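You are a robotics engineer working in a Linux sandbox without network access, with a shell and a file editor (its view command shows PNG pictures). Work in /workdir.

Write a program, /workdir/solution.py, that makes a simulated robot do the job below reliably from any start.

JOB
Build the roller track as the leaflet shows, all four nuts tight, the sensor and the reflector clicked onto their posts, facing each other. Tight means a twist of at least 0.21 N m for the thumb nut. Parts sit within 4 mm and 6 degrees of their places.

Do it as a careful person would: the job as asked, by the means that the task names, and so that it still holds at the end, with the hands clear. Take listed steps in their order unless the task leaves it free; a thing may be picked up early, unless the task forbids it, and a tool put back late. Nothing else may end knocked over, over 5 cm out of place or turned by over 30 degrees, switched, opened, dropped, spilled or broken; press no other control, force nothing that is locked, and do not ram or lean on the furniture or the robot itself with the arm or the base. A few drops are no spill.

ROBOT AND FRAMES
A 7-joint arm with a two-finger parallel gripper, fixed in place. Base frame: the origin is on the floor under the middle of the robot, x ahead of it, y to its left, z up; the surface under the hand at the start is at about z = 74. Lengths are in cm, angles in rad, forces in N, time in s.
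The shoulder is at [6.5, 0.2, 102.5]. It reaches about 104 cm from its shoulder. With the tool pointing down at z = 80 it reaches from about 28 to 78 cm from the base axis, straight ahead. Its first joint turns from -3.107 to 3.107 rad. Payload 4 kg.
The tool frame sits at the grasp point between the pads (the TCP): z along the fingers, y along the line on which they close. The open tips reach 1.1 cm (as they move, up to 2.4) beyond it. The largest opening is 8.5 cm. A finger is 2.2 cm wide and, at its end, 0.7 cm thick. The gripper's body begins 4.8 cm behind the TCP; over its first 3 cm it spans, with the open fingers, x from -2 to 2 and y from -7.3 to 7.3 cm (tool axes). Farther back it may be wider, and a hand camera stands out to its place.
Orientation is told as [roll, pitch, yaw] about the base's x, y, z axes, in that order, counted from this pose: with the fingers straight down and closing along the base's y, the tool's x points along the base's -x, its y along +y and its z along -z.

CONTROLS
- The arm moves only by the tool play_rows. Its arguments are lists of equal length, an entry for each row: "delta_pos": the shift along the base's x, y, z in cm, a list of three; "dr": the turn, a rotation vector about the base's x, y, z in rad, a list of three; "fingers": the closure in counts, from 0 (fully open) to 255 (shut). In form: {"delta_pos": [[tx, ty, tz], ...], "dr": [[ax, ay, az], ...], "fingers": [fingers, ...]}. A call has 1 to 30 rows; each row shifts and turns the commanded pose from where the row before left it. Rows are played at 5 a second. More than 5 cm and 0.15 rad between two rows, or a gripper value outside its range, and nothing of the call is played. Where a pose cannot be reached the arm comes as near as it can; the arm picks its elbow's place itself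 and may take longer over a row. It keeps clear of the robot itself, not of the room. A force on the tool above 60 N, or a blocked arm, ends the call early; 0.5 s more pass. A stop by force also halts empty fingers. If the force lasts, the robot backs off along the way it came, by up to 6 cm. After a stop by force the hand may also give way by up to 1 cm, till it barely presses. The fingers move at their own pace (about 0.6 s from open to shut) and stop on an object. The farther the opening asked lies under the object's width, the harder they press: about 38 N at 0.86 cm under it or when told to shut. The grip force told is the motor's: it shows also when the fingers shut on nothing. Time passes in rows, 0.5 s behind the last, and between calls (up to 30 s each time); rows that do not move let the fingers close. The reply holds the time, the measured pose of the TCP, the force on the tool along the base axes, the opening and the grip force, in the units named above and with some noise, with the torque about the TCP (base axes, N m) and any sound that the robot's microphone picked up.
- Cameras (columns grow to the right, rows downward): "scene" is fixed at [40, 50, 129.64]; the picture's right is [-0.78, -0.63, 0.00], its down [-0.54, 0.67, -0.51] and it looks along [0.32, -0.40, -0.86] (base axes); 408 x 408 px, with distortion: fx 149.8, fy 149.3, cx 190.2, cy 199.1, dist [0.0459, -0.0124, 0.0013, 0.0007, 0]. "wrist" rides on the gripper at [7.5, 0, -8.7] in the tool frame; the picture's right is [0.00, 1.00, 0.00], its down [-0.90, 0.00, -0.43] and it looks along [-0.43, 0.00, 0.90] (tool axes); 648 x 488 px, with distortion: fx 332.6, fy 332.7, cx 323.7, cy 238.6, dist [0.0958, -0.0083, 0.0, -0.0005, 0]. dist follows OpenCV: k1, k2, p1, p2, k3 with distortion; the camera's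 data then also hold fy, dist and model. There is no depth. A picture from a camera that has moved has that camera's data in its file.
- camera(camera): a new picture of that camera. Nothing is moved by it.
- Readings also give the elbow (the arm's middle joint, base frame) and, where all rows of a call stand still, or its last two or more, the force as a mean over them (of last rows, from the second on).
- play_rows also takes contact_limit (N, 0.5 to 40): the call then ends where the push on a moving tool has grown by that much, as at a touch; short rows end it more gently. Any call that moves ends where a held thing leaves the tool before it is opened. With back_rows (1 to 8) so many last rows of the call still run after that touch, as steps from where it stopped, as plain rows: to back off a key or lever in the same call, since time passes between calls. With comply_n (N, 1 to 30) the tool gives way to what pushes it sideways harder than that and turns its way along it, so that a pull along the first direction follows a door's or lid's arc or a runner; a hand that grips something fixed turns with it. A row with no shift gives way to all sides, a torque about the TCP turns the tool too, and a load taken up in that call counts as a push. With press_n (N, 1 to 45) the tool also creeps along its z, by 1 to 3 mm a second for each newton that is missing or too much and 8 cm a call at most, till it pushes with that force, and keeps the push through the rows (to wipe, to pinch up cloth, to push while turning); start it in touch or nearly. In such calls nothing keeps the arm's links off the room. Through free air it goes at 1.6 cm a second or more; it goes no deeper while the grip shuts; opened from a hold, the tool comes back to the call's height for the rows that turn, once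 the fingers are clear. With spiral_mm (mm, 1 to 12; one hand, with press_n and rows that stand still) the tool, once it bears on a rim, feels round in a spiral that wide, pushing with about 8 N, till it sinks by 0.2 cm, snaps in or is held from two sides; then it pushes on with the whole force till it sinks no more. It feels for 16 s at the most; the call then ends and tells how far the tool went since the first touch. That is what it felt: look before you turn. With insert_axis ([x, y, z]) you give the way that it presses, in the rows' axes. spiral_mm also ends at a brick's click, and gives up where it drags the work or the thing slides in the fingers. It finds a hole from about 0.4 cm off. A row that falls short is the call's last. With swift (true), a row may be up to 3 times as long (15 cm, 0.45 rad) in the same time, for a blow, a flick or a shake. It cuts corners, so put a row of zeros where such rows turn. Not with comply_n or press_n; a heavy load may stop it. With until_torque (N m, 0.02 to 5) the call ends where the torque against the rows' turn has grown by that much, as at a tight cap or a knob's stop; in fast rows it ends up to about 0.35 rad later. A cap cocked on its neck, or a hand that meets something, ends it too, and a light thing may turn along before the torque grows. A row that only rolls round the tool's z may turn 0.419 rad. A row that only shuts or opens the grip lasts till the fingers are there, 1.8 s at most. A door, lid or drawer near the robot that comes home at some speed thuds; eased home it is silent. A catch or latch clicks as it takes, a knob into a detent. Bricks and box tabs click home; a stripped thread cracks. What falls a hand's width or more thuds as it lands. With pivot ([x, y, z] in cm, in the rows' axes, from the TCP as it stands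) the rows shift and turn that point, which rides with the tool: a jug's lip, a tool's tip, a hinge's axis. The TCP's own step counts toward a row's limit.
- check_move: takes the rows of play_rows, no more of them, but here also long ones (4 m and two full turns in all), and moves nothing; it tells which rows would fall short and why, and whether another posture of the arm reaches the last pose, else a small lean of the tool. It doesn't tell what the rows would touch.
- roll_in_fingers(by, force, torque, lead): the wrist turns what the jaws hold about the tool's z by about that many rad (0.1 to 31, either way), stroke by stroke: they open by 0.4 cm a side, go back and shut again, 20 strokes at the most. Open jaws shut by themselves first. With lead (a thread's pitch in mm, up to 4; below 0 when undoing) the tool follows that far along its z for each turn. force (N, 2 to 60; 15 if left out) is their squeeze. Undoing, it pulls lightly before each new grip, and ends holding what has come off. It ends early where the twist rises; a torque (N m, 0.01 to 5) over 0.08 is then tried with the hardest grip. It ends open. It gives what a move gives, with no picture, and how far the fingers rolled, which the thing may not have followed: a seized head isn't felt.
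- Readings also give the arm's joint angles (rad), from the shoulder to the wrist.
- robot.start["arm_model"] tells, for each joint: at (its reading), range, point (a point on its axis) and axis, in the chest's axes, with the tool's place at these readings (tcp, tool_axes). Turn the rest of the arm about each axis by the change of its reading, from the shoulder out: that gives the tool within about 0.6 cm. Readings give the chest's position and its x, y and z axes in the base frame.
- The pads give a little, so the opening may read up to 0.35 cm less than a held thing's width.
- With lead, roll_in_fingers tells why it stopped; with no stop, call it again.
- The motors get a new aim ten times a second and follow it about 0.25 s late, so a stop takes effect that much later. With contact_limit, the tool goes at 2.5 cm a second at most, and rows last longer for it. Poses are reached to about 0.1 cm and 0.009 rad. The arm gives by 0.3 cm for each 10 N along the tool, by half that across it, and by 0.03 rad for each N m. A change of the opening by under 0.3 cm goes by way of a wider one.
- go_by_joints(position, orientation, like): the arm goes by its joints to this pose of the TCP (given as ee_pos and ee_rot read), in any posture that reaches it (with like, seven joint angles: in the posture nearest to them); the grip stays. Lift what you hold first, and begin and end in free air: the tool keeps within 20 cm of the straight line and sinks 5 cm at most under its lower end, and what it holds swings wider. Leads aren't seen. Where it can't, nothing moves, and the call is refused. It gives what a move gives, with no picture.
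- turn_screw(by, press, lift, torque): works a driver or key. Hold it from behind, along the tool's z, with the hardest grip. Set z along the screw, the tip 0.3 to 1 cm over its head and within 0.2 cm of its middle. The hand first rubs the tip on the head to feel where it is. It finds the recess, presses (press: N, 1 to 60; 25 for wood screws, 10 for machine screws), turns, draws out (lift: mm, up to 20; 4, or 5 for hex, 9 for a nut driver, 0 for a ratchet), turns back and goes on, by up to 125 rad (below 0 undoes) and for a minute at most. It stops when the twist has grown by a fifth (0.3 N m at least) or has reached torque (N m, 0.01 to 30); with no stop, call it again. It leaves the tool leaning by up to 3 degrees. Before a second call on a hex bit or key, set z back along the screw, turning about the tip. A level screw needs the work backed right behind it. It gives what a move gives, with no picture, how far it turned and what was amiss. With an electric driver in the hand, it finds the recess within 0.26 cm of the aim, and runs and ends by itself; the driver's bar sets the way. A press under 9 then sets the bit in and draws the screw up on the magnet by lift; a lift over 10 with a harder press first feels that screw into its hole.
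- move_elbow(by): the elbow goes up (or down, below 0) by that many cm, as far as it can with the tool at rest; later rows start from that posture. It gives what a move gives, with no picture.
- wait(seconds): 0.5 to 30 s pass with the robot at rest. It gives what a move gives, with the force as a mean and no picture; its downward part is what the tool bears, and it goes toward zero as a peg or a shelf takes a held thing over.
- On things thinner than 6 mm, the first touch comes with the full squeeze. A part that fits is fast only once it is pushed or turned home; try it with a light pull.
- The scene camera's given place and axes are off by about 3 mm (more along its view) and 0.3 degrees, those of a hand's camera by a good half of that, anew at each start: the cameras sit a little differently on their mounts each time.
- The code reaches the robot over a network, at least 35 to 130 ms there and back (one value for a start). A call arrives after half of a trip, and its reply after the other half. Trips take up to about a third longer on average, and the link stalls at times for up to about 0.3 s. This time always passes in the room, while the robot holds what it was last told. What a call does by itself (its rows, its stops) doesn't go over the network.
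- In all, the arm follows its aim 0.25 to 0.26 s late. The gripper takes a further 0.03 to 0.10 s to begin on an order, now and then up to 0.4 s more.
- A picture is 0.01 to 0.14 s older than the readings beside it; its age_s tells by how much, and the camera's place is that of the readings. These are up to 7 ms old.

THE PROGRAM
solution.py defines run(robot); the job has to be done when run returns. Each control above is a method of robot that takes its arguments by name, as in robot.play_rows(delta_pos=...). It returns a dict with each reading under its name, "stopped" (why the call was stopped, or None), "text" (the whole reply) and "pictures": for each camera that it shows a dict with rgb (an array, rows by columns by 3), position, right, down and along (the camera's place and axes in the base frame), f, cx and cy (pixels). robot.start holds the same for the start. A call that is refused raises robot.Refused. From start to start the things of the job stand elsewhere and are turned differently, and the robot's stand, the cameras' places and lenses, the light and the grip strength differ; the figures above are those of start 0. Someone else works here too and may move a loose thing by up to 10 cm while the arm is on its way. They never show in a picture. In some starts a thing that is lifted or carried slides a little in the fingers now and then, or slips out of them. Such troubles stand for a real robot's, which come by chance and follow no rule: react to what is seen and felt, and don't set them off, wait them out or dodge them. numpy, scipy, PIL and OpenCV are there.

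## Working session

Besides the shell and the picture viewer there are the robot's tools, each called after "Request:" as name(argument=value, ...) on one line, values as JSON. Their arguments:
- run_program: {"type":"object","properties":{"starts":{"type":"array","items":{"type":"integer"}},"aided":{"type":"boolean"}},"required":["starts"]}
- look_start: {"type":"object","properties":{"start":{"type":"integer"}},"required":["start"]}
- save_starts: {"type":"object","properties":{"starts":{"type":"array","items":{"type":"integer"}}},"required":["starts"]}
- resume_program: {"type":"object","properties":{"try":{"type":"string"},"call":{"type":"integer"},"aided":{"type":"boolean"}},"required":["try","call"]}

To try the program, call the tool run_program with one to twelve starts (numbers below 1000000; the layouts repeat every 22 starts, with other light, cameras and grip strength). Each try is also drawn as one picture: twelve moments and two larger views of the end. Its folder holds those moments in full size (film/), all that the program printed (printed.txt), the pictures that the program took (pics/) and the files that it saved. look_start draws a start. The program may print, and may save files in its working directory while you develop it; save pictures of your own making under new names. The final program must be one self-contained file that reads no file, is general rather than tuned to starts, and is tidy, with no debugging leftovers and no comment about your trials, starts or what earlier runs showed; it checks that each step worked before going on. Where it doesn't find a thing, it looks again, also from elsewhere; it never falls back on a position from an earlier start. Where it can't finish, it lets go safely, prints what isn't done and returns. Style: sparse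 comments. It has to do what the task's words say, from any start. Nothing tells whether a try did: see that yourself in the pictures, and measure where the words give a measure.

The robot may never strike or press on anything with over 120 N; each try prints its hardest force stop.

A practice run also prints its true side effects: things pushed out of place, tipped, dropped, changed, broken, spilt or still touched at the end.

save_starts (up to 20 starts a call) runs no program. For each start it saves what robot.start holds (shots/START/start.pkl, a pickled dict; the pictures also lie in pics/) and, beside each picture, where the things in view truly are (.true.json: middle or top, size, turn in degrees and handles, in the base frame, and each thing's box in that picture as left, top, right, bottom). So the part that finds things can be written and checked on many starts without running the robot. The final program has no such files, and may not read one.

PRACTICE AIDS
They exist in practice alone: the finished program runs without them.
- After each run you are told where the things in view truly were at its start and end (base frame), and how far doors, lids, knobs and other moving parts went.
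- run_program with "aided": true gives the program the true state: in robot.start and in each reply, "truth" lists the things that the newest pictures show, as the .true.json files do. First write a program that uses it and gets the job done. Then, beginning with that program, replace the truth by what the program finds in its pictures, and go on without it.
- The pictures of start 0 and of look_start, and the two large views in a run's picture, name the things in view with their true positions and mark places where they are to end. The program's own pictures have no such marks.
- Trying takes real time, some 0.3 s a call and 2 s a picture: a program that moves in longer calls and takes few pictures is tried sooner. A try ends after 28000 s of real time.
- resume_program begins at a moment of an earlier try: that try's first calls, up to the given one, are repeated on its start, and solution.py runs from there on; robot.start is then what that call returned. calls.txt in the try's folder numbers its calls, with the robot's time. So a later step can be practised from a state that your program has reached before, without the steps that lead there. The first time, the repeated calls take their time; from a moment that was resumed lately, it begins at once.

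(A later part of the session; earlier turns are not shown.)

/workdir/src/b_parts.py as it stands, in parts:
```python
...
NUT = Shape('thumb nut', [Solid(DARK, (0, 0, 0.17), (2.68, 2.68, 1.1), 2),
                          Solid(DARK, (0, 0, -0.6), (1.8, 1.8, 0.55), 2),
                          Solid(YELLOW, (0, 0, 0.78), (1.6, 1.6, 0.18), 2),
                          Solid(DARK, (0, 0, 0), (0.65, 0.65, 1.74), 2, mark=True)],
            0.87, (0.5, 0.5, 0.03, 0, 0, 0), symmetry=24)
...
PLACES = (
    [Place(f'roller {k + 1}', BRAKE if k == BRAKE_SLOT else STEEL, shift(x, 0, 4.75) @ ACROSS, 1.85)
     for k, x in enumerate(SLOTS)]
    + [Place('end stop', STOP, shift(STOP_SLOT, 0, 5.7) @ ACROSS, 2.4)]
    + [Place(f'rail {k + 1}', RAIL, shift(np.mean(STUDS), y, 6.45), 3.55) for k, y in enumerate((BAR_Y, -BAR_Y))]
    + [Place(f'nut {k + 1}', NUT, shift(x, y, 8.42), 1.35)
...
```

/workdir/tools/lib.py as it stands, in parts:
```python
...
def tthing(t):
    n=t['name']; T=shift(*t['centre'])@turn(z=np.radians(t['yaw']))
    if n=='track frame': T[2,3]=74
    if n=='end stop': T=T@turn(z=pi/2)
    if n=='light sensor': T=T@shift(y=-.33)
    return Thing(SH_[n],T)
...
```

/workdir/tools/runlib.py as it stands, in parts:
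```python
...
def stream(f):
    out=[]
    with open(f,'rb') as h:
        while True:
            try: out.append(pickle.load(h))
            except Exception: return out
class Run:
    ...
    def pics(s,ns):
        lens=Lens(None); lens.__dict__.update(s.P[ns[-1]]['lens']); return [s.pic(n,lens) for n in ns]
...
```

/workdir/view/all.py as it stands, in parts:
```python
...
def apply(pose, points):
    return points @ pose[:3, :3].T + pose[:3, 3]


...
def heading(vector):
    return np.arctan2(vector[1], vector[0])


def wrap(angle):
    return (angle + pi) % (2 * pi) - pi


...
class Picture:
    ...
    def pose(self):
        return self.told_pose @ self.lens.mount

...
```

Request:
run_program(starts=[11,13,18,20,45,47,49,50,52,53,63,65], aided=true)

```text
start 11: the program ran to its end; ended at 1550 s after 418 calls; force stops 0; side effects: none; picture: runs/019_start11/film.png
truly, at the start (base frame, cm): track frame middle [61.3, 1.4, 78.4], turned -84.0 degrees; steel roller middle [39.2, -38.3, 76.4], turned -75.0 degrees; steel roller middle [44.5, -36.9, 76.4], turned -75.0 degrees; steel roller middle [55.1, -34.1, 76.4], turned -75.0 degrees; steel roller middle [60.4, -32.7, 76.4], turned -75.0 degrees; brake roller middle [74.3, -30.0, 75.2], turned -90.0 degrees; steel roller middle [65.8, -31.3, 76.4], turned -75.0 degrees; guide rail middle [57.2, 21.8, 75.1], turned 0.0 degrees; guide rail middle [54.5, 28.8, 75.1], turned -1.0 degrees; end stop middle [39.3, -3.7, 76.7], turned 3.0 degrees; thumb nut middle [54.9, 35.6, 74.9], turned 153.0 degrees; thumb nut middle [39.7, 10.6, 74.9], turned -104.0 degrees; thumb nut middle [56.8, 47.2, 74.9], turned 17.0 degrees; thumb nut middle [46.3, 34.3, 74.9], turned 169.0 degrees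; light sensor middle [39.2, 47.7, 76.1], turned -79.0 degrees; reflector middle [62.1, 40.4, 76.1], turned -157.0 degrees
truly, at the end (base frame, cm): track frame middle [61.3, 1.4, 78.4], turned -84.0 degrees; steel roller middle [60.0, 15.2, 78.8], turned 6.0 degrees; steel roller middle [60.6, 10.3, 78.8], turned 5.0 degrees; steel roller middle [61.1, 5.2, 78.8], turned 6.0 degrees; steel roller middle [61.5, 0.3, 78.8], turned 6.0 degrees; brake roller middle [61.9, -4.7, 78.8], turned 6.0 degrees; steel roller middle [62.5, -9.7, 78.8], turned 6.0 degrees; guide rail middle [52.1, 1.8, 80.5], turned -85.0 degrees; guide rail middle [70.1, 3.8, 80.5], turned 95.0 degrees; end stop middle [62.5, -13.0, 79.7], turned 95.0 degrees; thumb nut middle [53.1, -8.0, 82.5], turned 73.0 degrees; thumb nut middle [71.2, -6.3, 82.5], turned -165.0 degrees; thumb nut middle [69.3, 13.6, 82.5], turned -57.0 degrees; thumb nut middle [51.1, 11.9, 82.5], turned 110.0 degrees; light sensor middle [74.0, 2.0, 82.9], turned -84.0 degrees; reflector middle [49.0, -0.4, 82.9], turned -84.0 degrees
The roller track is built.

start 13: the program ran to its end; ended at 1672 s after 484 calls; force stops 0; side effects: none; picture: runs/019_start13/film.png
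truly, at the start (base frame, cm): track frame middle [69.7, 1.8, 78.4], turned -92.0 degrees; steel roller middle [49.8, -31.2, 76.4], turned -99.0 degrees; steel roller middle [55.2, -32.0, 76.4], turned -99.0 degrees; steel roller middle [66.1, -33.7, 76.4], turned -99.0 degrees; steel roller middle [71.5, -34.6, 76.4], turned -99.0 degrees; brake roller middle [60.7, -32.9, 76.4], turned -99.0 degrees; steel roller middle [84.7, -39.1, 75.2], turned 101.0 degrees; guide rail middle [63.5, 22.0, 75.1], turned -1.0 degrees; guide rail middle [73.7, 26.8, 75.1], turned -178.0 degrees; end stop middle [51.0, -6.7, 76.7], turned -172.0 degrees; thumb nut middle [54.4, 43.4, 74.9], turned 37.0 degrees; thumb nut middle [63.8, 55.2, 74.9], turned -77.0 degrees; thumb nut middle [49.9, 8.0, 74.9], turned 130.0 degrees; thumb nut middle [63.4, 41.9, 74.9], turned -163.0 degrees; light sensor middle [55.2, 35.5, 76.1], turned 49.0 degrees; reflector middle [48.2, 30.7, 76.1], turned -119.0 degrees
truly, at the end (base frame, cm): track frame middle [69.7, 1.8, 78.4], turned -92.0 degrees; steel roller middle [70.1, 15.7, 78.8], turned -1.0 degrees; steel roller middle [70.2, 10.7, 78.8], turned -2.0 degrees; steel roller middle [69.8, 5.8, 78.8], turned -2.0 degrees; steel roller middle [69.8, 0.7, 78.8], turned -2.0 degrees; brake roller middle [69.5, -4.3, 78.8], turned -2.0 degrees; steel roller middle [69.5, -9.3, 78.8], turned 178.0 degrees; guide rail middle [60.7, 3.4, 80.5], turned -92.0 degrees; guide rail middle [78.8, 2.8, 80.5], turned -92.0 degrees; end stop middle [69.2, -12.6, 79.7], turned -92.0 degrees; thumb nut middle [78.6, -7.1, 82.5], turned -45.0 degrees; thumb nut middle [60.4, -6.5, 82.5], turned -159.0 degrees; thumb nut middle [79.2, 12.9, 82.5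], turned 93.0 degrees; thumb nut middle [61.0, 13.5, 82.5], turned 144.0 degrees; light sensor middle [82.4, 0.8, 82.9], turned -92.0 degrees; reflector middle [57.3, 1.6, 82.9], turned -92.0 degrees
The roller track is built.

start 18: the program ran to its end; ended at 1686 s after 456 calls; force stops 0; side effects: none; picture: runs/019_start18/film.png
truly, at the start (base frame, cm): track frame middle [54.6, 5.0, 78.4], turned -90.0 degrees; steel roller middle [39.9, -34.2, 76.4], turned -78.0 degrees; steel roller middle [45.3, -33.1, 76.4], turned -78.0 degrees; steel roller middle [56.0, -30.8, 76.4], turned -78.0 degrees; steel roller middle [61.4, -29.7, 76.4], turned -78.0 degrees; brake roller middle [50.6, -31.9, 76.4], turned -78.0 degrees; steel roller middle [74.5, -23.8, 75.2], turned -170.0 degrees; guide rail middle [47.2, 27.1, 75.1], turned 1.0 degrees; guide rail middle [47.8, 34.4, 75.1], turned -1.0 degrees; end stop middle [34.4, -0.2, 76.7], turned 180.0 degrees; thumb nut middle [38.2, 42.9, 74.9], turned -36.0 degrees; thumb nut middle [52.9, 39.3, 74.9], turned -116.0 degrees; thumb nut middle [68.9, 42.8, 74.9], turned 11.0 degrees; thumb nut middle [75.3, 35.7, 74.9], turned 88.0 degrees; light sensor middle [33.7, 51.2, 76.1], turned 177.0 degrees; reflector middle [69.4, 26.8, 76.1], turned -152.0 degrees
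truly, at the end (base frame, cm): track frame middle [54.6, 5.0, 78.4], turned -90.0 degrees; steel roller middle [54.5, 18.9, 78.8], turned 0.0 degrees; steel roller middle [54.5, 13.8, 78.8], turned 0.0 degrees; steel roller middle [54.6, 8.9, 78.8], turned 0.0 degrees; steel roller middle [54.7, 3.9, 78.8], turned 0.0 degrees; brake roller middle [54.8, -1.1, 78.8], turned 0.0 degrees; steel roller middle [54.5, -6.1, 78.8], turned -180.0 degrees; guide rail middle [63.7, 6.3, 80.5], turned 90.0 degrees; guide rail middle [45.5, 6.5, 80.5], turned 90.0 degrees; end stop middle [54.6, -9.4, 79.7], turned -89.0 degrees; thumb nut middle [63.8, -3.6, 82.5], turned -135.0 degrees; thumb nut middle [63.7, 16.4, 82.5], turned -170.0 degrees; thumb nut middle [45.5, 16.3, 82.5], turned -32.0 degrees; thumb nut middle [45.6, -3.7, 82.5], turned 17.0 degrees; light sensor middle [67.4, 4.4, 82.9], turned -90.0 degrees; reflector middle [42.2, 4.3, 82.9], turned -90.0 degrees
sensor: the light sensor is not where it was
The roller track is built.

start 20: the program ran to its end; ended at 1676 s after 458 calls; force stops 0; side effects: none; picture: runs/019_start20/film.png
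truly, at the start (base frame, cm): track frame middle [53.5, 10.0, 78.4], turned -90.0 degrees; steel roller middle [34.4, -4.8, 75.2], turned 73.0 degrees; steel roller middle [45.8, -27.7, 76.4], turned -83.0 degrees; steel roller middle [56.7, -26.3, 76.4], turned -83.0 degrees; steel roller middle [62.2, -25.6, 76.4], turned -83.0 degrees; brake roller middle [51.3, -27.0, 76.4], turned -83.0 degrees; steel roller middle [72.9, -25.2, 75.2], turned 81.0 degrees; guide rail middle [52.2, 30.8, 75.1], turned 179.0 degrees; guide rail middle [52.7, 43.0, 75.1], turned 0.0 degrees; end stop middle [32.7, 35.2, 76.7], turned -10.0 degrees; thumb nut middle [36.4, 7.8, 74.9], turned 114.0 degrees; thumb nut middle [53.7, 51.1, 74.9], turned 160.0 degrees; thumb nut middle [72.4, 51.8, 74.9], turned 71.0 degrees; thumb nut middle [37.8, 61.2, 74.9], turned -61.0 degrees; light sensor middle [41.4, 53.4, 76.1], turned -53.0 degrees; reflector middle [47.7, 51.6, 76.1], turned 149.0 degrees
truly, at the end (base frame, cm): track frame middle [53.5, 10.0, 78.4], turned -90.0 degrees; steel roller middle [53.6, -1.1, 78.8], turned 0.0 degrees; steel roller middle [53.3, 23.9, 78.8], turned 0.0 degrees; steel roller middle [53.5, 18.9, 78.8], turned 0.0 degrees; steel roller middle [53.6, 14.0, 78.8], turned 0.0 degrees; brake roller middle [53.4, 3.9, 78.8], turned 0.0 degrees; steel roller middle [53.6, 8.9, 78.8], turned 180.0 degrees; guide rail middle [44.4, 11.3, 80.5], turned -90.0 degrees; guide rail middle [62.6, 11.5, 80.5], turned 90.0 degrees; end stop middle [53.7, -4.4, 79.7], turned -90.0 degrees; thumb nut middle [62.6, 21.4, 82.5], turned 83.0 degrees; thumb nut middle [62.6, 1.4, 82.5], turned 110.0 degrees; thumb nut middle [44.4, 1.4, 82.5], turned -8.0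 degrees; thumb nut middle [44.4, 21.4, 82.5], turned -121.0 degrees; light sensor middle [66.2, 9.4, 82.9], turned -90.0 degrees; reflector middle [41.1, 9.4, 82.9], turned -90.0 degrees
rail 1: the guide rail slipped out of the fingers
nut 2: the thumb nut is not where it was
The roller track is built.

start 45: the program ran to its end; ended at 1651 s after 458 calls; force stops 0; side effects: none; picture: runs/019_start45/film.png
truly, at the start (base frame, cm): track frame middle [55.5, 17.1, 78.4], turned -91.0 degrees; steel roller middle [34.5, -11.1, 75.2], turned -81.0 degrees; steel roller middle [44.7, -15.2, 76.4], turned -76.0 degrees; steel roller middle [55.4, -12.6, 76.4], turned -76.0 degrees; steel roller middle [60.8, -11.2, 76.4], turned -76.0 degrees; brake roller middle [50.1, -13.9, 76.4], turned -76.0 degrees; steel roller middle [72.3, -9.7, 75.2], turned -166.0 degrees; guide rail middle [53.1, 41.1, 75.1], turned 12.0 degrees; guide rail middle [62.1, 49.8, 75.1], turned -7.0 degrees; end stop middle [37.6, 23.5, 76.7], turned 9.0 degrees; thumb nut middle [44.3, 55.9, 74.9], turned -88.0 degrees; thumb nut middle [75.5, 39.2, 74.9], turned 108.0 degrees; thumb nut middle [73.2, 28.2, 74.9], turned 47.0 degrees; thumb nut middle [61.3, 72.6, 74.9], turned 80.0 degrees; light sensor middle [65.9, 59.2, 76.1], turned -41.0 degrees; reflector middle [43.6, 60.9, 76.1], turned 177.0 degrees
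truly, at the end (base frame, cm): track frame middle [55.5, 17.1, 78.4], turned -91.0 degrees; steel roller middle [55.3, 6.0, 78.8], turned -1.0 degrees; steel roller middle [55.7, 26.0, 78.8], turned -1.0 degrees; steel roller middle [55.8, 20.9, 78.8], turned -1.0 degrees; steel roller middle [55.4, 16.0, 78.8], turned -1.0 degrees; brake roller middle [55.3, 11.0, 78.8], turned 0.0 degrees; steel roller middle [55.6, 31.0, 78.8], turned 180.0 degrees; guide rail middle [64.5, 18.3, 80.5], turned 89.0 degrees; guide rail middle [46.5, 18.4, 80.5], turned -91.0 degrees; end stop middle [55.4, 2.7, 79.7], turned -91.0 degrees; thumb nut middle [64.7, 28.4, 82.5], turned -160.0 degrees; thumb nut middle [46.5, 28.6, 82.5], turned 73.0 degrees; thumb nut middle [64.5, 8.4, 82.5], turned -1.0 degrees; thumb nut middle [46.3, 8.6, 82.5], turned 17.0 degrees; light sensor middle [68.3, 16.3, 82.9], turned -91.0 degrees; reflector middle [43.1, 16.6, 82.9], turned -91.0 degrees
The roller track is built.

start 47: the program ran to its end; ended at 1674 s after 498 calls; force stops 0; side effects: none; picture: runs/019_start47/film.png
truly, at the start (base frame, cm): track frame middle [64.0, 5.7, 78.4], turned 85.0 degrees; steel roller middle [51.8, -24.5, 76.4], turned -96.0 degrees; steel roller middle [57.3, -25.1, 76.4], turned -96.0 degrees; steel roller middle [68.2, -26.3, 76.4], turned -96.0 degrees; steel roller middle [73.7, -26.9, 76.4], turned -96.0 degrees; brake roller middle [62.7, -25.7, 76.4], turned -96.0 degrees; steel roller middle [85.8, -30.1, 75.2], turned 52.0 degrees; guide rail middle [59.3, 27.0, 75.1], turned -1.0 degrees; guide rail middle [66.1, 37.4, 75.1], turned 6.0 degrees; end stop middle [44.3, 5.3, 76.7], turned -5.0 degrees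; thumb nut middle [74.7, 50.0, 74.9], turned -146.0 degrees; thumb nut middle [47.5, 32.0, 74.9], turned -80.0 degrees; thumb nut middle [42.5, 35.9, 74.9], turned -18.0 degrees; thumb nut middle [58.1, 55.7, 74.9], turned 13.0 degrees; light sensor middle [46.5, 45.4, 76.1], turned 92.0 degrees; reflector middle [61.0, 46.6, 76.1], turned -33.0 degrees
truly, at the end (base frame, cm): track frame middle [63.9, 5.7, 78.4], turned 85.0 degrees; steel roller middle [63.0, -8.1, 78.8], turned -5.0 degrees; steel roller middle [63.3, -3.2, 78.8], turned -5.0 degrees; steel roller middle [63.7, 1.7, 78.8], turned -5.0 degrees; steel roller middle [64.2, 6.8, 78.8], turned -5.0 degrees; brake roller middle [64.4, 11.8, 78.8], turned -5.0 degrees; steel roller middle [65.0, 16.7, 78.8], turned -5.0 degrees; guide rail middle [72.8, 3.5, 80.5], turned 85.0 degrees; guide rail middle [54.8, 4.9, 80.5], turned -95.0 degrees; end stop middle [65.3, 20.0, 79.7], turned -95.0 degrees; thumb nut middle [73.7, 13.5, 82.5], turned 157.0 degrees; thumb nut middle [55.6, 15.0, 82.5], turned 177.0 degrees; thumb nut middle [53.9, -4.9, 82.5], turned -98.0 degrees; thumb nut middle [72.0, -6.4, 82.5], turned -72.0 degrees; light sensor middle [51.3, 7.4, 82.9], turned 86.0 degrees; reflector middle [76.3, 5.2, 82.9], turned 85.0 degrees
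The roller track is built.

start 49: the program ran to its end; ended at 1660 s after 453 calls; force stops 0; side effects: none; picture: runs/019_start49/film.png
truly, at the start (base frame, cm): track frame middle [67.8, 1.9, 78.4], turned -91.0 degrees; steel roller middle [45.3, -15.1, 75.2], turned 92.0 degrees; steel roller middle [56.9, -25.5, 76.4], turned -93.0 degrees; steel roller middle [67.9, -26.1, 76.4], turned -93.0 degrees; steel roller middle [72.8, -36.1, 76.0], turned 87.0 degrees; brake roller middle [62.4, -25.8, 76.4], turned -93.0 degrees; steel roller middle [78.9, -26.7, 76.4], turned -93.0 degrees; guide rail middle [56.0, 23.2, 75.1], turned 5.0 degrees; guide rail middle [59.8, 28.4, 75.1], turned 0.0 degrees; end stop middle [45.3, 5.3, 76.7], turned 24.0 degrees; thumb nut middle [49.7, 43.4, 74.9], turned -144.0 degrees; thumb nut middle [47.1, 37.5, 74.9], turned 139.0 degrees; thumb nut middle [64.5, 34.9, 74.9], turned -65.0 degrees; thumb nut middle [78.6, 29.6, 74.9], turned 85.0 degrees; light sensor middle [75.9, 23.2, 76.1], turned -127.0 degrees; reflector middle [50.0, 52.8, 76.1], turned 131.0 degrees
truly, at the end (base frame, cm): track frame middle [67.8, 1.9, 78.4], turned -91.0 degrees; steel roller middle [67.9, 5.9, 78.8], turned 178.0 degrees; steel roller middle [67.9, 15.8, 78.8], turned -1.0 degrees; steel roller middle [67.9, 10.9, 78.8], turned -1.0 degrees; steel roller middle [67.8, 0.9, 78.8], turned 179.0 degrees; brake roller middle [67.6, -4.1, 78.8], turned -1.0 degrees; steel roller middle [67.3, -9.2, 78.8], turned -1.0 degrees; guide rail middle [58.8, 3.5, 80.5], turned -91.0 degrees; guide rail middle [77.0, 3.2, 80.5], turned 89.0 degrees; end stop middle [67.2, -12.4, 79.7], turned 88.0 degrees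; thumb nut middle [58.9, 13.6, 82.5], turned 148.0 degrees; thumb nut middle [76.6, -6.9, 82.5], turned 67.0 degrees; thumb nut middle [77.1, 13.1, 82.5], turned -115.0 degrees; thumb nut middle [58.4, -6.4, 82.5], turned 16.0 degrees; light sensor middle [80.5, 1.0, 82.9], turned -91.0 degrees; reflector middle [55.3, 1.7, 82.9], turned -91.0 degrees
rail 2: the guide rail is not where it was
The roller track is built.

start 50: the program ran to its end; ended at 1645 s after 433 calls; force stops 0; side effects: none; picture: runs/019_start50/film.png
truly, at the start (base frame, cm): track frame middle [53.7, -8.2, 78.4], turned -91.0 degrees; steel roller middle [47.3, -29.4, 75.2], turned 179.0 degrees; steel roller middle [40.2, -43.0, 76.4], turned -102.0 degrees; steel roller middle [67.6, -50.3, 75.2], turned 89.0 degrees; steel roller middle [55.0, -53.3, 76.3], turned -101.0 degrees; brake roller middle [45.6, -44.1, 76.4], turned -102.0 degrees; steel roller middle [61.8, -47.4, 76.4], turned -102.0 degrees; guide rail middle [55.3, 13.0, 75.1], turned -7.0 degrees; guide rail middle [58.0, 20.2, 75.1], turned -5.0 degrees; end stop middle [33.8, -1.6, 76.7], turned -26.0 degrees; thumb nut middle [44.8, 36.5, 74.9], turned -100.0 degrees; thumb nut middle [37.6, 17.1, 74.9], turned 12.0 degrees; thumb nut middle [39.5, 34.2, 74.9], turned -59.0 degrees; thumb nut middle [52.8, 27.7, 74.9], turned 18.0 degrees; light sensor middle [55.9, 33.0, 76.1], turned -166.0 degrees; reflector middle [66.1, 35.3, 76.1], turned -91.0 degrees
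truly, at the end (base frame, cm): track frame middle [53.7, -8.2, 78.4], turned -91.0 degrees; steel roller middle [54.0, 0.8, 78.8], turned 179.0 degrees; steel roller middle [53.9, 5.7, 78.8], turned -1.0 degrees; steel roller middle [53.6, -19.2, 78.8], turned -1.0 degrees; steel roller middle [53.7, -9.2, 78.8], turned -1.0 degrees; brake roller middle [53.6, -14.2, 78.8], turned -1.0 degrees; steel roller middle [53.8, -4.2, 78.8], turned -1.0 degrees; guide rail middle [44.6, -6.5, 80.5], turned 89.0 degrees; guide rail middle [62.8, -7.0, 80.5], turned 88.0 degrees; end stop middle [53.5, -22.5, 79.7], turned -91.0 degrees; thumb nut middle [44.5, -16.6, 82.5], turned 152.0 degrees; thumb nut middle [44.8, 3.4, 82.5], turned -52.0 degrees; thumb nut middle [63.0, 3.1, 82.5], turned -135.0 degrees; thumb nut middle [62.7, -16.9, 82.5], turned -60.0 degrees; light sensor middle [66.4, -9.0, 82.9], turned -91.0 degrees; reflector middle [41.3, -8.6, 82.9], turned -92.0 degrees
The roller track is built.

start 52: the program ran to its end; ended at 1681 s after 469 calls; force stops 0; side effects: none; picture: runs/019_start52/film.png
truly, at the start (base frame, cm): track frame middle [58.5, 20.0, 78.4], turned -90.0 degrees; steel roller middle [34.5, -19.7, 75.2], turned 94.0 degrees; steel roller middle [43.8, -12.5, 76.4], turned -91.0 degrees; steel roller middle [54.8, -12.7, 76.4], turned -91.0 degrees; steel roller middle [60.3, -12.8, 76.4], turned -91.0 degrees; brake roller middle [49.3, -12.6, 76.4], turned -91.0 degrees; steel roller middle [75.3, 3.4, 75.2], turned -88.0 degrees; guide rail middle [56.8, 40.6, 75.1], turned -2.0 degrees; guide rail middle [71.4, 55.4, 75.1], turned -18.0 degrees; end stop middle [41.9, 18.4, 76.7], turned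 -174.0 degrees; thumb nut middle [39.6, 46.3, 74.9], turned -87.0 degrees; thumb nut middle [59.3, 69.2, 74.9], turned 88.0 degrees; thumb nut middle [44.5, 48.5, 74.9], turned -46.0 degrees; thumb nut middle [48.3, 72.0, 74.9], turned -98.0 degrees; light sensor middle [48.3, 55.9, 76.1], turned 12.0 degrees; reflector middle [39.6, 61.6, 76.1], turned 157.0 degrees
truly, at the end (base frame, cm): track frame middle [58.5, 20.0, 78.4], turned -90.0 degrees; steel roller middle [58.6, 8.9, 78.8], turned 180.0 degrees; steel roller middle [58.7, 33.9, 78.8], turned 0.0 degrees; steel roller middle [58.5, 28.9, 78.8], turned 0.0 degrees; steel roller middle [58.5, 23.8, 78.8], turned 0.0 degrees; brake roller middle [58.6, 13.8, 78.8], turned 0.0 degrees; steel roller middle [58.6, 18.9, 78.8], turned 0.0 degrees; guide rail middle [67.7, 21.3, 80.5], turned -90.0 degrees; guide rail middle [49.5, 21.5, 80.5], turned 90.0 degrees; end stop middle [58.3, 5.6, 79.7], turned 90.0 degrees; thumb nut middle [67.6, 31.4, 82.5], turned -143.0 degrees; thumb nut middle [49.4, 11.4, 82.5], turned -29.0 degrees; thumb nut middle [67.6, 11.4, 82.5], turned -117.0 degrees; thumb nut middle [49.4, 31.4, 82.5], turned -167.0 degrees; light sensor middle [71.2, 19.4, 82.9], turned -91.0 degrees; reflector middle [46.1, 19.4, 82.9], turned -90.0 degrees
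roller 4: the steel roller is not where it was
The roller track is built.

start 53: the program ran to its end; ended at 1688 s after 421 calls; force stops 0; side effects: none; picture: runs/019_start53/film.png
truly, at the start (base frame, cm): track frame middle [50.3, 3.5, 78.4], turned -89.0 degrees; steel roller middle [37.0, -26.2, 76.4], turned -103.0 degrees; steel roller middle [42.3, -27.5, 76.4], turned -103.0 degrees; steel roller middle [53.1, -30.0, 76.4], turned -103.0 degrees; steel roller middle [58.4, -31.2, 76.4], turned -103.0 degrees; brake roller middle [31.3, -22.0, 75.2], turned -85.0 degrees; steel roller middle [68.3, -37.7, 75.2], turned -149.0 degrees; guide rail middle [29.8, 15.8, 75.1], turned 92.0 degrees; guide rail middle [48.9, 58.6, 75.1], turned -87.0 degrees; end stop middle [34.2, 11.0, 76.7], turned 0.0 degrees; thumb nut middle [40.5, 46.6, 74.9], turned 29.0 degrees; thumb nut middle [67.4, 15.7, 74.9], turned 1.0 degrees; thumb nut middle [43.8, 24.2, 74.9], turned 70.0 degrees; thumb nut middle [65.3, 32.1, 74.9], turned -48.0 degrees; light sensor middle [52.3, 40.0, 76.1], turned 73.0 degrees; reflector middle [38.3, 33.0, 76.1], turned 113.0 degrees
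truly, at the end (base frame, cm): track frame middle [50.3, 3.5, 78.4], turned -89.0 degrees; steel roller middle [50.0, 17.5, 78.8], turned 1.0 degrees; steel roller middle [50.1, 12.5, 78.8], turned 1.0 degrees; steel roller middle [50.2, 7.4, 78.8], turned 1.0 degrees; steel roller middle [50.1, 2.5, 78.8], turned 1.0 degrees; brake roller middle [50.4, -2.5, 78.8], turned 1.0 degrees; steel roller middle [50.3, -7.5, 78.8], turned -179.0 degrees; guide rail middle [59.3, 5.1, 80.5], turned 91.0 degrees; guide rail middle [41.1, 4.8, 80.5], turned -89.0 degrees; end stop middle [50.5, -10.8, 79.7], turned -89.0 degrees; thumb nut middle [59.5, -5.0, 82.5], turned -64.0 degrees; thumb nut middle [41.3, -5.2, 82.5], turned -68.0 degrees; thumb nut middle [41.0, 14.8, 82.5], turned -19.0 degrees; thumb nut middle [59.2, 15.0, 82.5], turned -95.0 degrees; light sensor middle [63.0, 3.1, 82.9], turned -90.0 degrees; reflector middle [37.9, 2.8, 82.9], turned -89.0 degrees
The roller track is built.

start 63: the program ran to its end; ended at 1614 s after 431 calls; force stops 0; side effects: none; picture: runs/019_start63/film.png
truly, at the start (base frame, cm): track frame middle [55.1, -3.0, 78.4], turned -88.0 degrees; steel roller middle [40.6, -37.1, 76.4], turned -81.0 degrees; steel roller middle [46.1, -36.3, 76.4], turned -81.0 degrees; steel roller middle [56.9, -34.5, 76.4], turned -81.0 degrees; steel roller middle [62.4, -33.7, 76.4], turned -81.0 degrees; brake roller middle [51.5, -35.4, 76.4], turned -81.0 degrees; steel roller middle [76.1, -33.9, 75.2], turned 60.0 degrees; guide rail middle [59.7, 18.3, 75.1], turned 0.0 degrees; guide rail middle [50.1, 28.9, 75.1], turned 2.0 degrees; end stop middle [37.0, -4.6, 76.7], turned -171.0 degrees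; thumb nut middle [56.5, 41.5, 74.9], turned 23.0 degrees; thumb nut middle [71.1, 24.2, 74.9], turned -155.0 degrees; thumb nut middle [78.5, 37.5, 74.9], turned 67.0 degrees; thumb nut middle [53.8, 48.7, 74.9], turned -105.0 degrees; light sensor middle [73.0, 11.6, 76.1], turned 128.0 degrees; reflector middle [47.1, 41.4, 76.1], turned -45.0 degrees
truly, at the end (base frame, cm): track frame middle [55.1, -3.0, 78.4], turned -88.0 degrees; steel roller middle [54.6, 11.0, 78.8], turned 2.0 degrees; steel roller middle [54.7, 5.9, 78.8], turned 2.0 degrees; steel roller middle [54.9, 0.9, 78.8], turned 2.0 degrees; steel roller middle [55.4, -4.1, 78.8], turned 2.0 degrees; brake roller middle [55.2, -9.1, 78.8], turned 2.0 degrees; steel roller middle [55.4, -14.1, 78.8], turned -178.0 degrees; guide rail middle [46.1, -1.8, 80.5], turned -88.0 degrees; guide rail middle [64.2, -1.3, 80.5], turned 92.0 degrees; end stop middle [55.6, -17.3, 79.7], turned -88.0 degrees; thumb nut middle [45.6, 8.0, 82.5], turned -48.0 degrees; thumb nut middle [64.6, -11.2, 82.5], turned 135.0 degrees; thumb nut middle [46.4, -11.9, 82.5], turned -18.0 degrees; thumb nut middle [63.8, 8.8, 82.5], turned 176.0 degrees; light sensor middle [67.9, -3.1, 82.9], turned -88.0 degrees; reflector middle [42.8, -4.1, 82.9], turned -88.0 degrees
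roller 6: the steel roller is not where it was
The roller track is built.

start 65: the program ran to its end; ended at 1643 s after 453 calls; force stops 0; side effects: none; picture: runs/019_start65/film.png
truly, at the start (base frame, cm): track frame middle [60.5, 22.1, 78.4], turned -90.0 degrees; steel roller middle [50.8, -12.3, 76.4], turned -95.0 degrees; steel roller middle [56.2, -12.8, 76.4], turned -95.0 degrees; steel roller middle [67.2, -13.9, 76.4], turned -95.0 degrees; steel roller middle [72.7, -14.4, 76.4], turned -95.0 degrees; brake roller middle [61.7, -13.4, 76.4], turned -95.0 degrees; steel roller middle [83.7, -15.2, 75.2], turned 64.0 degrees; guide rail middle [53.5, 42.0, 75.1], turned -1.0 degrees; guide rail middle [62.6, 46.8, 75.1], turned -178.0 degrees; end stop middle [37.2, 18.4, 76.7], turned -8.0 degrees; thumb nut middle [43.5, 56.5, 74.9], turned -66.0 degrees; thumb nut middle [58.9, 60.0, 74.9], turned -67.0 degrees; thumb nut middle [36.6, 58.0, 74.9], turned -9.0 degrees; thumb nut middle [68.0, 60.4, 74.9], turned -110.0 degrees; light sensor middle [43.1, 62.0, 76.1], turned 116.0 degrees; reflector middle [45.0, 48.1, 76.1], turned 97.0 degrees
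truly, at the end (base frame, cm): track frame middle [60.4, 22.3, 78.4], turned -90.0 degrees; steel roller middle [60.3, 36.3, 78.8], turned 0.0 degrees; steel roller middle [60.4, 31.3, 78.8], turned 0.0 degrees; steel roller middle [60.5, 26.3, 78.8], turned 0.0 degrees; steel roller middle [60.6, 21.3, 78.8], turned 0.0 degrees; brake roller middle [60.7, 16.3, 78.8], turned 0.0 degrees; steel roller middle [60.6, 11.2, 78.8], turned 0.0 degrees; guide rail middle [51.4, 23.7, 80.5], turned -89.0 degrees; guide rail middle [69.4, 23.9, 80.5], turned -90.0 degrees; end stop middle [60.5, 7.9, 79.7], turned -90.0 degrees; thumb nut middle [69.5, 33.8, 82.5], turned -132.0 degrees; thumb nut middle [51.3, 33.7, 82.5], turned -110.0 degrees; thumb nut middle [69.6, 13.8, 82.5], turned -87.0 degrees; thumb nut middle [51.4, 13.7, 82.5], turned 169.0 degrees; light sensor middle [73.2, 21.8, 82.9], turned -90.0 degrees; reflector middle [48.1, 21.7, 82.9], turned -90.0 degrees
The roller track is built.
```

```bash
cd /workdir/tools; cp -r ../src ../view/src_019; cat > t_end.py <<'E'
# worst offsets from the places, from the truth of the last pictures (aided runs)
from runlib import *
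for d in sorted(sum((glob.glob('/workdir/runs/'+a) for a in sys.argv[1].split(',')),[])):
    P=stream(d+'/pics.pkl'); T={}
    A=[t for r in P[-4:] for t in r['truth']]; F=tthing([t for t in A if t['name']=='track frame'][-1]); o=[]
    Ff=[f for f in stream(d+'/fits.pkl') if f['shape']=='frame'][-1]['found']; F.pose[:3,:3]=Ff[:3,:3]
    for pl in PLACES:
        home=F.pose@pl.pose; C=[tthing(t) for t in A if t['name']==pl.shape.name]
        t=min(C,key=lambda t:norm(t.place-home[:3,3])); e=apply(inv(F.pose),t.place)-pl.pose[:3,3]
        a=np.degrees(wrap((heading(t.pose[:,0])-heading(home[:,0]))*pl.shape.symmetry)/pl.shape.symmetry)*(pl.shape is not NUT)
        o.append((norm(e),abs(a),pl.name,e.round(2)))
    w=sorted(o,key=lambda x:-x[0])[:3]; print(os.path.basename(d),' '.join('%s %.2f %s'%(x[2],x[0],x[3]) for x in w),'| max turn %.1f'%max(x[1] for x in o))
E
OMP_NUM_THREADS=1 python t_end.py "019*"; python summ.py "019*" -q | cut -c1-250
```

```text
019_start11 end stop 0.20 [ 0.05 -0.19  0.  ] roller 3 0.20 [0.1  0.17 0.05] rail 2 0.17 [ 0.11 -0.12  0.05] | max turn 0.5
019_start13 roller 2 0.23 [-0.01  0.23  0.05] nut 2 0.19 [0.02 0.17 0.08] nut 1 0.18 [0.01 0.16 0.08] | max turn 0.8
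019_start18 rail 1 0.19 [0.15 0.11 0.05] nut 1 0.18 [0.05 0.16 0.08] rail 2 0.18 [-0.15 -0.09  0.05] | max turn 0.7
019_start20 roller 1 0.22 [ 0.   -0.22  0.05] end stop 0.22 [-0.    0.22  0.  ] rail 2 0.16 [ 0.11 -0.1   0.05] | max turn 0.1
019_start45 roller 3 0.29 [0.1  0.26 0.05] rail 2 0.19 [ 0.18 -0.01  0.05] roller 5 0.15 [ 0.   -0.14  0.05] | max turn 0.5
019_start47 roller 1 0.28 [ 0.07 -0.26  0.05] roller 4 0.21 [ 0.02 -0.21  0.05] end stop 0.20 [-0.03 -0.19  0.  ] | max turn 0.8
019_start49 roller 1 0.26 [ 0.   -0.26  0.05] end stop 0.25 [-0.09 -0.23  0.  ] nut 3 0.22 [-0.07 -0.2   0.08] | max turn 0.5
019_start50 rail 2 0.21 [-0.16 -0.13  0.05] roller 2 0.20 [-0.1   0.16  0.05] nut 2 0.16 [-0.04  0.13  0.08] | max turn 1.1
019_start52 rail 1 0.23 [0.1  0.2  0.05] roller 1 0.20 [-0.    0.19  0.05] end stop 0.19 [ 0.   -0.19  0.  ] | max turn 1.0
019_start53 roller 4 0.24 [-0.1  -0.21  0.05] nut 3 0.20 [ 0.   -0.18  0.08] rail 2 0.19 [ 0.   -0.19  0.05] | max turn 0.6
019_start63 roller 4 0.26 [0.01 0.26 0.05] nut 1 0.19 [-0.04  0.17  0.08] nut 2 0.18 [-0.02  0.16  0.08] | max turn 0.3
019_start65 roller 5 0.29 [-0.1   0.27  0.05] roller 4 0.22 [-0.1   0.2   0.05] nut 2 0.18 [-0.05  0.16  0.08] | max turn 0.7
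## 019_start11
  365 end stop  i.99 p.95 c0.1 g.82 a.61 t t ok 0.04 f.68 f.67 s.97
  398 rail 1    i.00 p.96 c1.2 g.78 a.50 t ok 0.31 f.43 f.42 s.84
 1458 nut 4     i.68 p.62 c0.0 g.67 a.36 t SP[-0.26,0.11,-0.7] ok 0.64 R15 R15 R8T R0T R1T R0T R0T f.42 f.42 s.83
  rest F.38 s.67 s.60 s.69 s.59 s.41 s.55 s.67 s.91 s.69 s.75 s.73 s.68 s.46 s.72 s.59
## 019_start13
  171 roller 1  find_frame.69 SURVEY i.83 p.83 c0.4 g.88 a.37 t t t ok 0.05 f.57 f.59 s.60
  219 roller 2  i.71 p.72 c0.4 g.82 a.43 t t t ok 0.18 f.65 f.65 s.75
  rest F.35 s.78 s.66 s.77 s.64 s.48 s.55 s.67 s.88 s.69 s.74 s.74 s.71 s.48 s.75 s.63
## 019_start18
  241 roller 3  i.82 p.80 c0.3 g.75 a.37 t t ok -0.03 f.61 f.61 s.60
  465 rail 2    i.00 p.97 c1.2 g.79 a.47 t ok 0.07 f.30 f.24 s.94
 1558 nut 4     i.75 p.56 c2.1 g.52 PUT i.66 p.52 c0.0 g.62 a.39 t SP[-0.19,-0.13,-0.77] ok 0.53 R15 R15 R8T R4 R0T R1T R0T R0T f.43 f.46 s.81
 1659 sensor    i.67 p.00 
    1605.3 !! pick the light sensor is not where it was
      i.00 i.70 p.62 c0.7 g.53 a.38 t SP[0.2,-0.1,-1.2]snap ok -0.05 f.29 f.28 s.67
  rest F.37 s.62 s.66 s.70 s.61 s.49 s.55 s.61 s.89 s.69 s.74 s.72 s.68 s.46 s.75 s.64
## 019_start20
  468 rail 1    i.97 p.95 c1.2 
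    418.9 !! travel the guide rail slipped out of the fingers
      i.00 i.90 p.96 c1.5 g.78 a.53 t SP[0.01,-0.14,-3.49] ok 0.01 f.42 f.41 s.92
 1026 nut 2     i.63 p.01 
    760.5 !! pick the thumb nut is not where it was
      i.00 i.64 p.63 c0.0 g.57 a.42 t SP[0.16,0.02,-0.07] ok 0.63 R15 R15 R8T R0T R0T f.46 f.46 s.73
  rest F.34 s.67 s.63 s.67 s.62 s.41 s.58 s.63 s.88 s.73 s.74 s.73 s.70 s.51 s.77 s.64
## 019_start45
  rest F.31 s.64 s.68 s.74 s.60 s.43 s.50 s.57 s.86 s.70 s.74 s.69 s.67 s.52 s.79 s.60
## 019_start47
  234 roller 3  i.78 p.79 c0.4 g.93 a.43 t t ok 0.03 f.59 f.59 s.67
  311 roller 5  i.82 p.80 c0.1 g.83 a.54 t t ok -0.04 f.59 f.59 s.53
  382 roller 6  i.66 p.46 c6.5 g.55(m0.3) PUT i.60 p.53 c0.3 g.82 a.39 t t t ok -0.0 f.60 f.60 s.76
  rest F.34 s.54 s.52 s.53 s.52 s.45 s.59 s.77 s.72 s.89 s.39 s.65 s.63 s.74 s.81 s.56
## 019_start49
  212 roller 2  i.65 p.71 c0.4 g.86 a.41 t t ok 0.06 f.66 f.66 s.70
  375 roller 6  i.63 p.58 c1.3 g.70 a.48 t t ok 0.05 f.70 f.70 s.50
  417 end stop  i.98 p.87 c0.1 g.83 a.56 t t SP[-0.22,-0.03,-0.01] ok 0.14 f.62 f.62 s.97
  518 rail 2    i.96 p.00 
    462.3 !! pick the guide rail is not where it was
      i.00 i.00 p.00 c2.2 g.89 a.47 t SP[-0.25,-0.25,-3.5] ok 0.06 f.32 f.31 s.87
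  rest F.35 s.79 s.65 s.74 s.64 s.34 s.63 s.62 s.92 s.75 s.71 s.70 s.65 s.55 s.69 s.56
## 019_start50
 1292 nut 3     i.66 p.60 c0.0 g.63 a.40 t SP[-0.06,-0.07,-0.65] ok 0.67 R15 R15 R7 R0T R4 R4 R0T R0T f.31 f.32 s.79
  rest F.41 s.70 s.71 s.76 s.66 s.44 s.62 s.59 s.89 s.73 s.75 s.73 s.71 s.47 s.75 s.65
## 019_start52
  199 roller 2  i.83 p.71 c0.4 g.78 a.37 t t ok 0.04 f.64 f.64 s.63
  293 roller 4  i.79 p.08 
    246.4 !! pick the steel roller is not where it was
      i.00 i.69 p.66 c0.5 g.72 a.55 t ok 0.01 f.64 f.65 s.56
 1314 nut 3     i.79 p.73 c3.0 g.61 PUT i.65 p.51 c0.0 g.64 a.27 t SP[0.0,-0.01,-0.06]? ok 0.5 R15 R15 R8T R0T R1T R0T R0T f.41 f.41 s.79
  rest F.37 s.61 s.65 s.71 s.64 s.54 s.53 s.65 s.89 s.70 s.73 s.72 s.70 s.54 s.82 s.60
## 019_start53
  722 nut 1     i.65 p.62 c0.0 g.61 a.44 t SP[0.27,-0.14,-0.69] ok 0.59 R15 R15 R8T R0T R4 R0T R0T f.44 f.44 s.77
 1567 nut 4     i.64 p.45 c0.0 g.59 a.40 t SP[-0.1,0.0,-0.62] ok 0.59 R15 R15 R9T R0T R1T R0T R2T R0T R0T f.47 f.49 s.82
  rest F.42 s.80 s.69 s.77 s.80 s.39 s.65 s.68 s.92 s.71 s.73 s.76 s.69 s.57 s.73 s.59
## 019_start63
  167 roller 1  find_frame.66 SURVEY i.78 p.70 c0.3 g.73 a.42 t t ok 0.32 f.63 f.62 s.63
  391 roller 6  i.61 p.09(m0.5) 
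    339.1 !! pick the steel roller is not where it was
      i.00 i.59 p.45 c4.6 g.61 a.66 t ok 0.09 f.72 f.72 s.44
  425 end stop  i.99 p.92 c1.1 g.96 a.43 t t ok -0.02 f.68 f.68 s.96
  464 rail 1    i.00 p.97 c1.2 g.78 a.41 t SP[0.15,-0.28,-3.5] ok 0.03 f.38 f.39 s.85
  rest F.35 s.52 s.54 s.69 s.55 s.33 s.57 s.66 s.88 s.69 s.74 s.70 s.66 s.45 s.75 s.63
## 019_start65
 1618 sensor    i.64 p.62 c1.6 g.69 a.37 t SP[0.64,-1.54,-0.26]? False 0.92 g.72 a.36 t SP[0.71,-1.52,-0.61]? False 0.64 g.67(m0.4) a.21 SP[0.52,-1.1,-1.15] False -0.34 g.72 a.20 t SP[-0.07,0.26,-1.28]snap ok -0.52 f.16 f.22 s.69
  rest F.29 s.59 s.58 s.65 s.58 s.45 s.45 s.63 s.89 s.71 s.72 s.68 s.67 s.55 s.79 s.61
```

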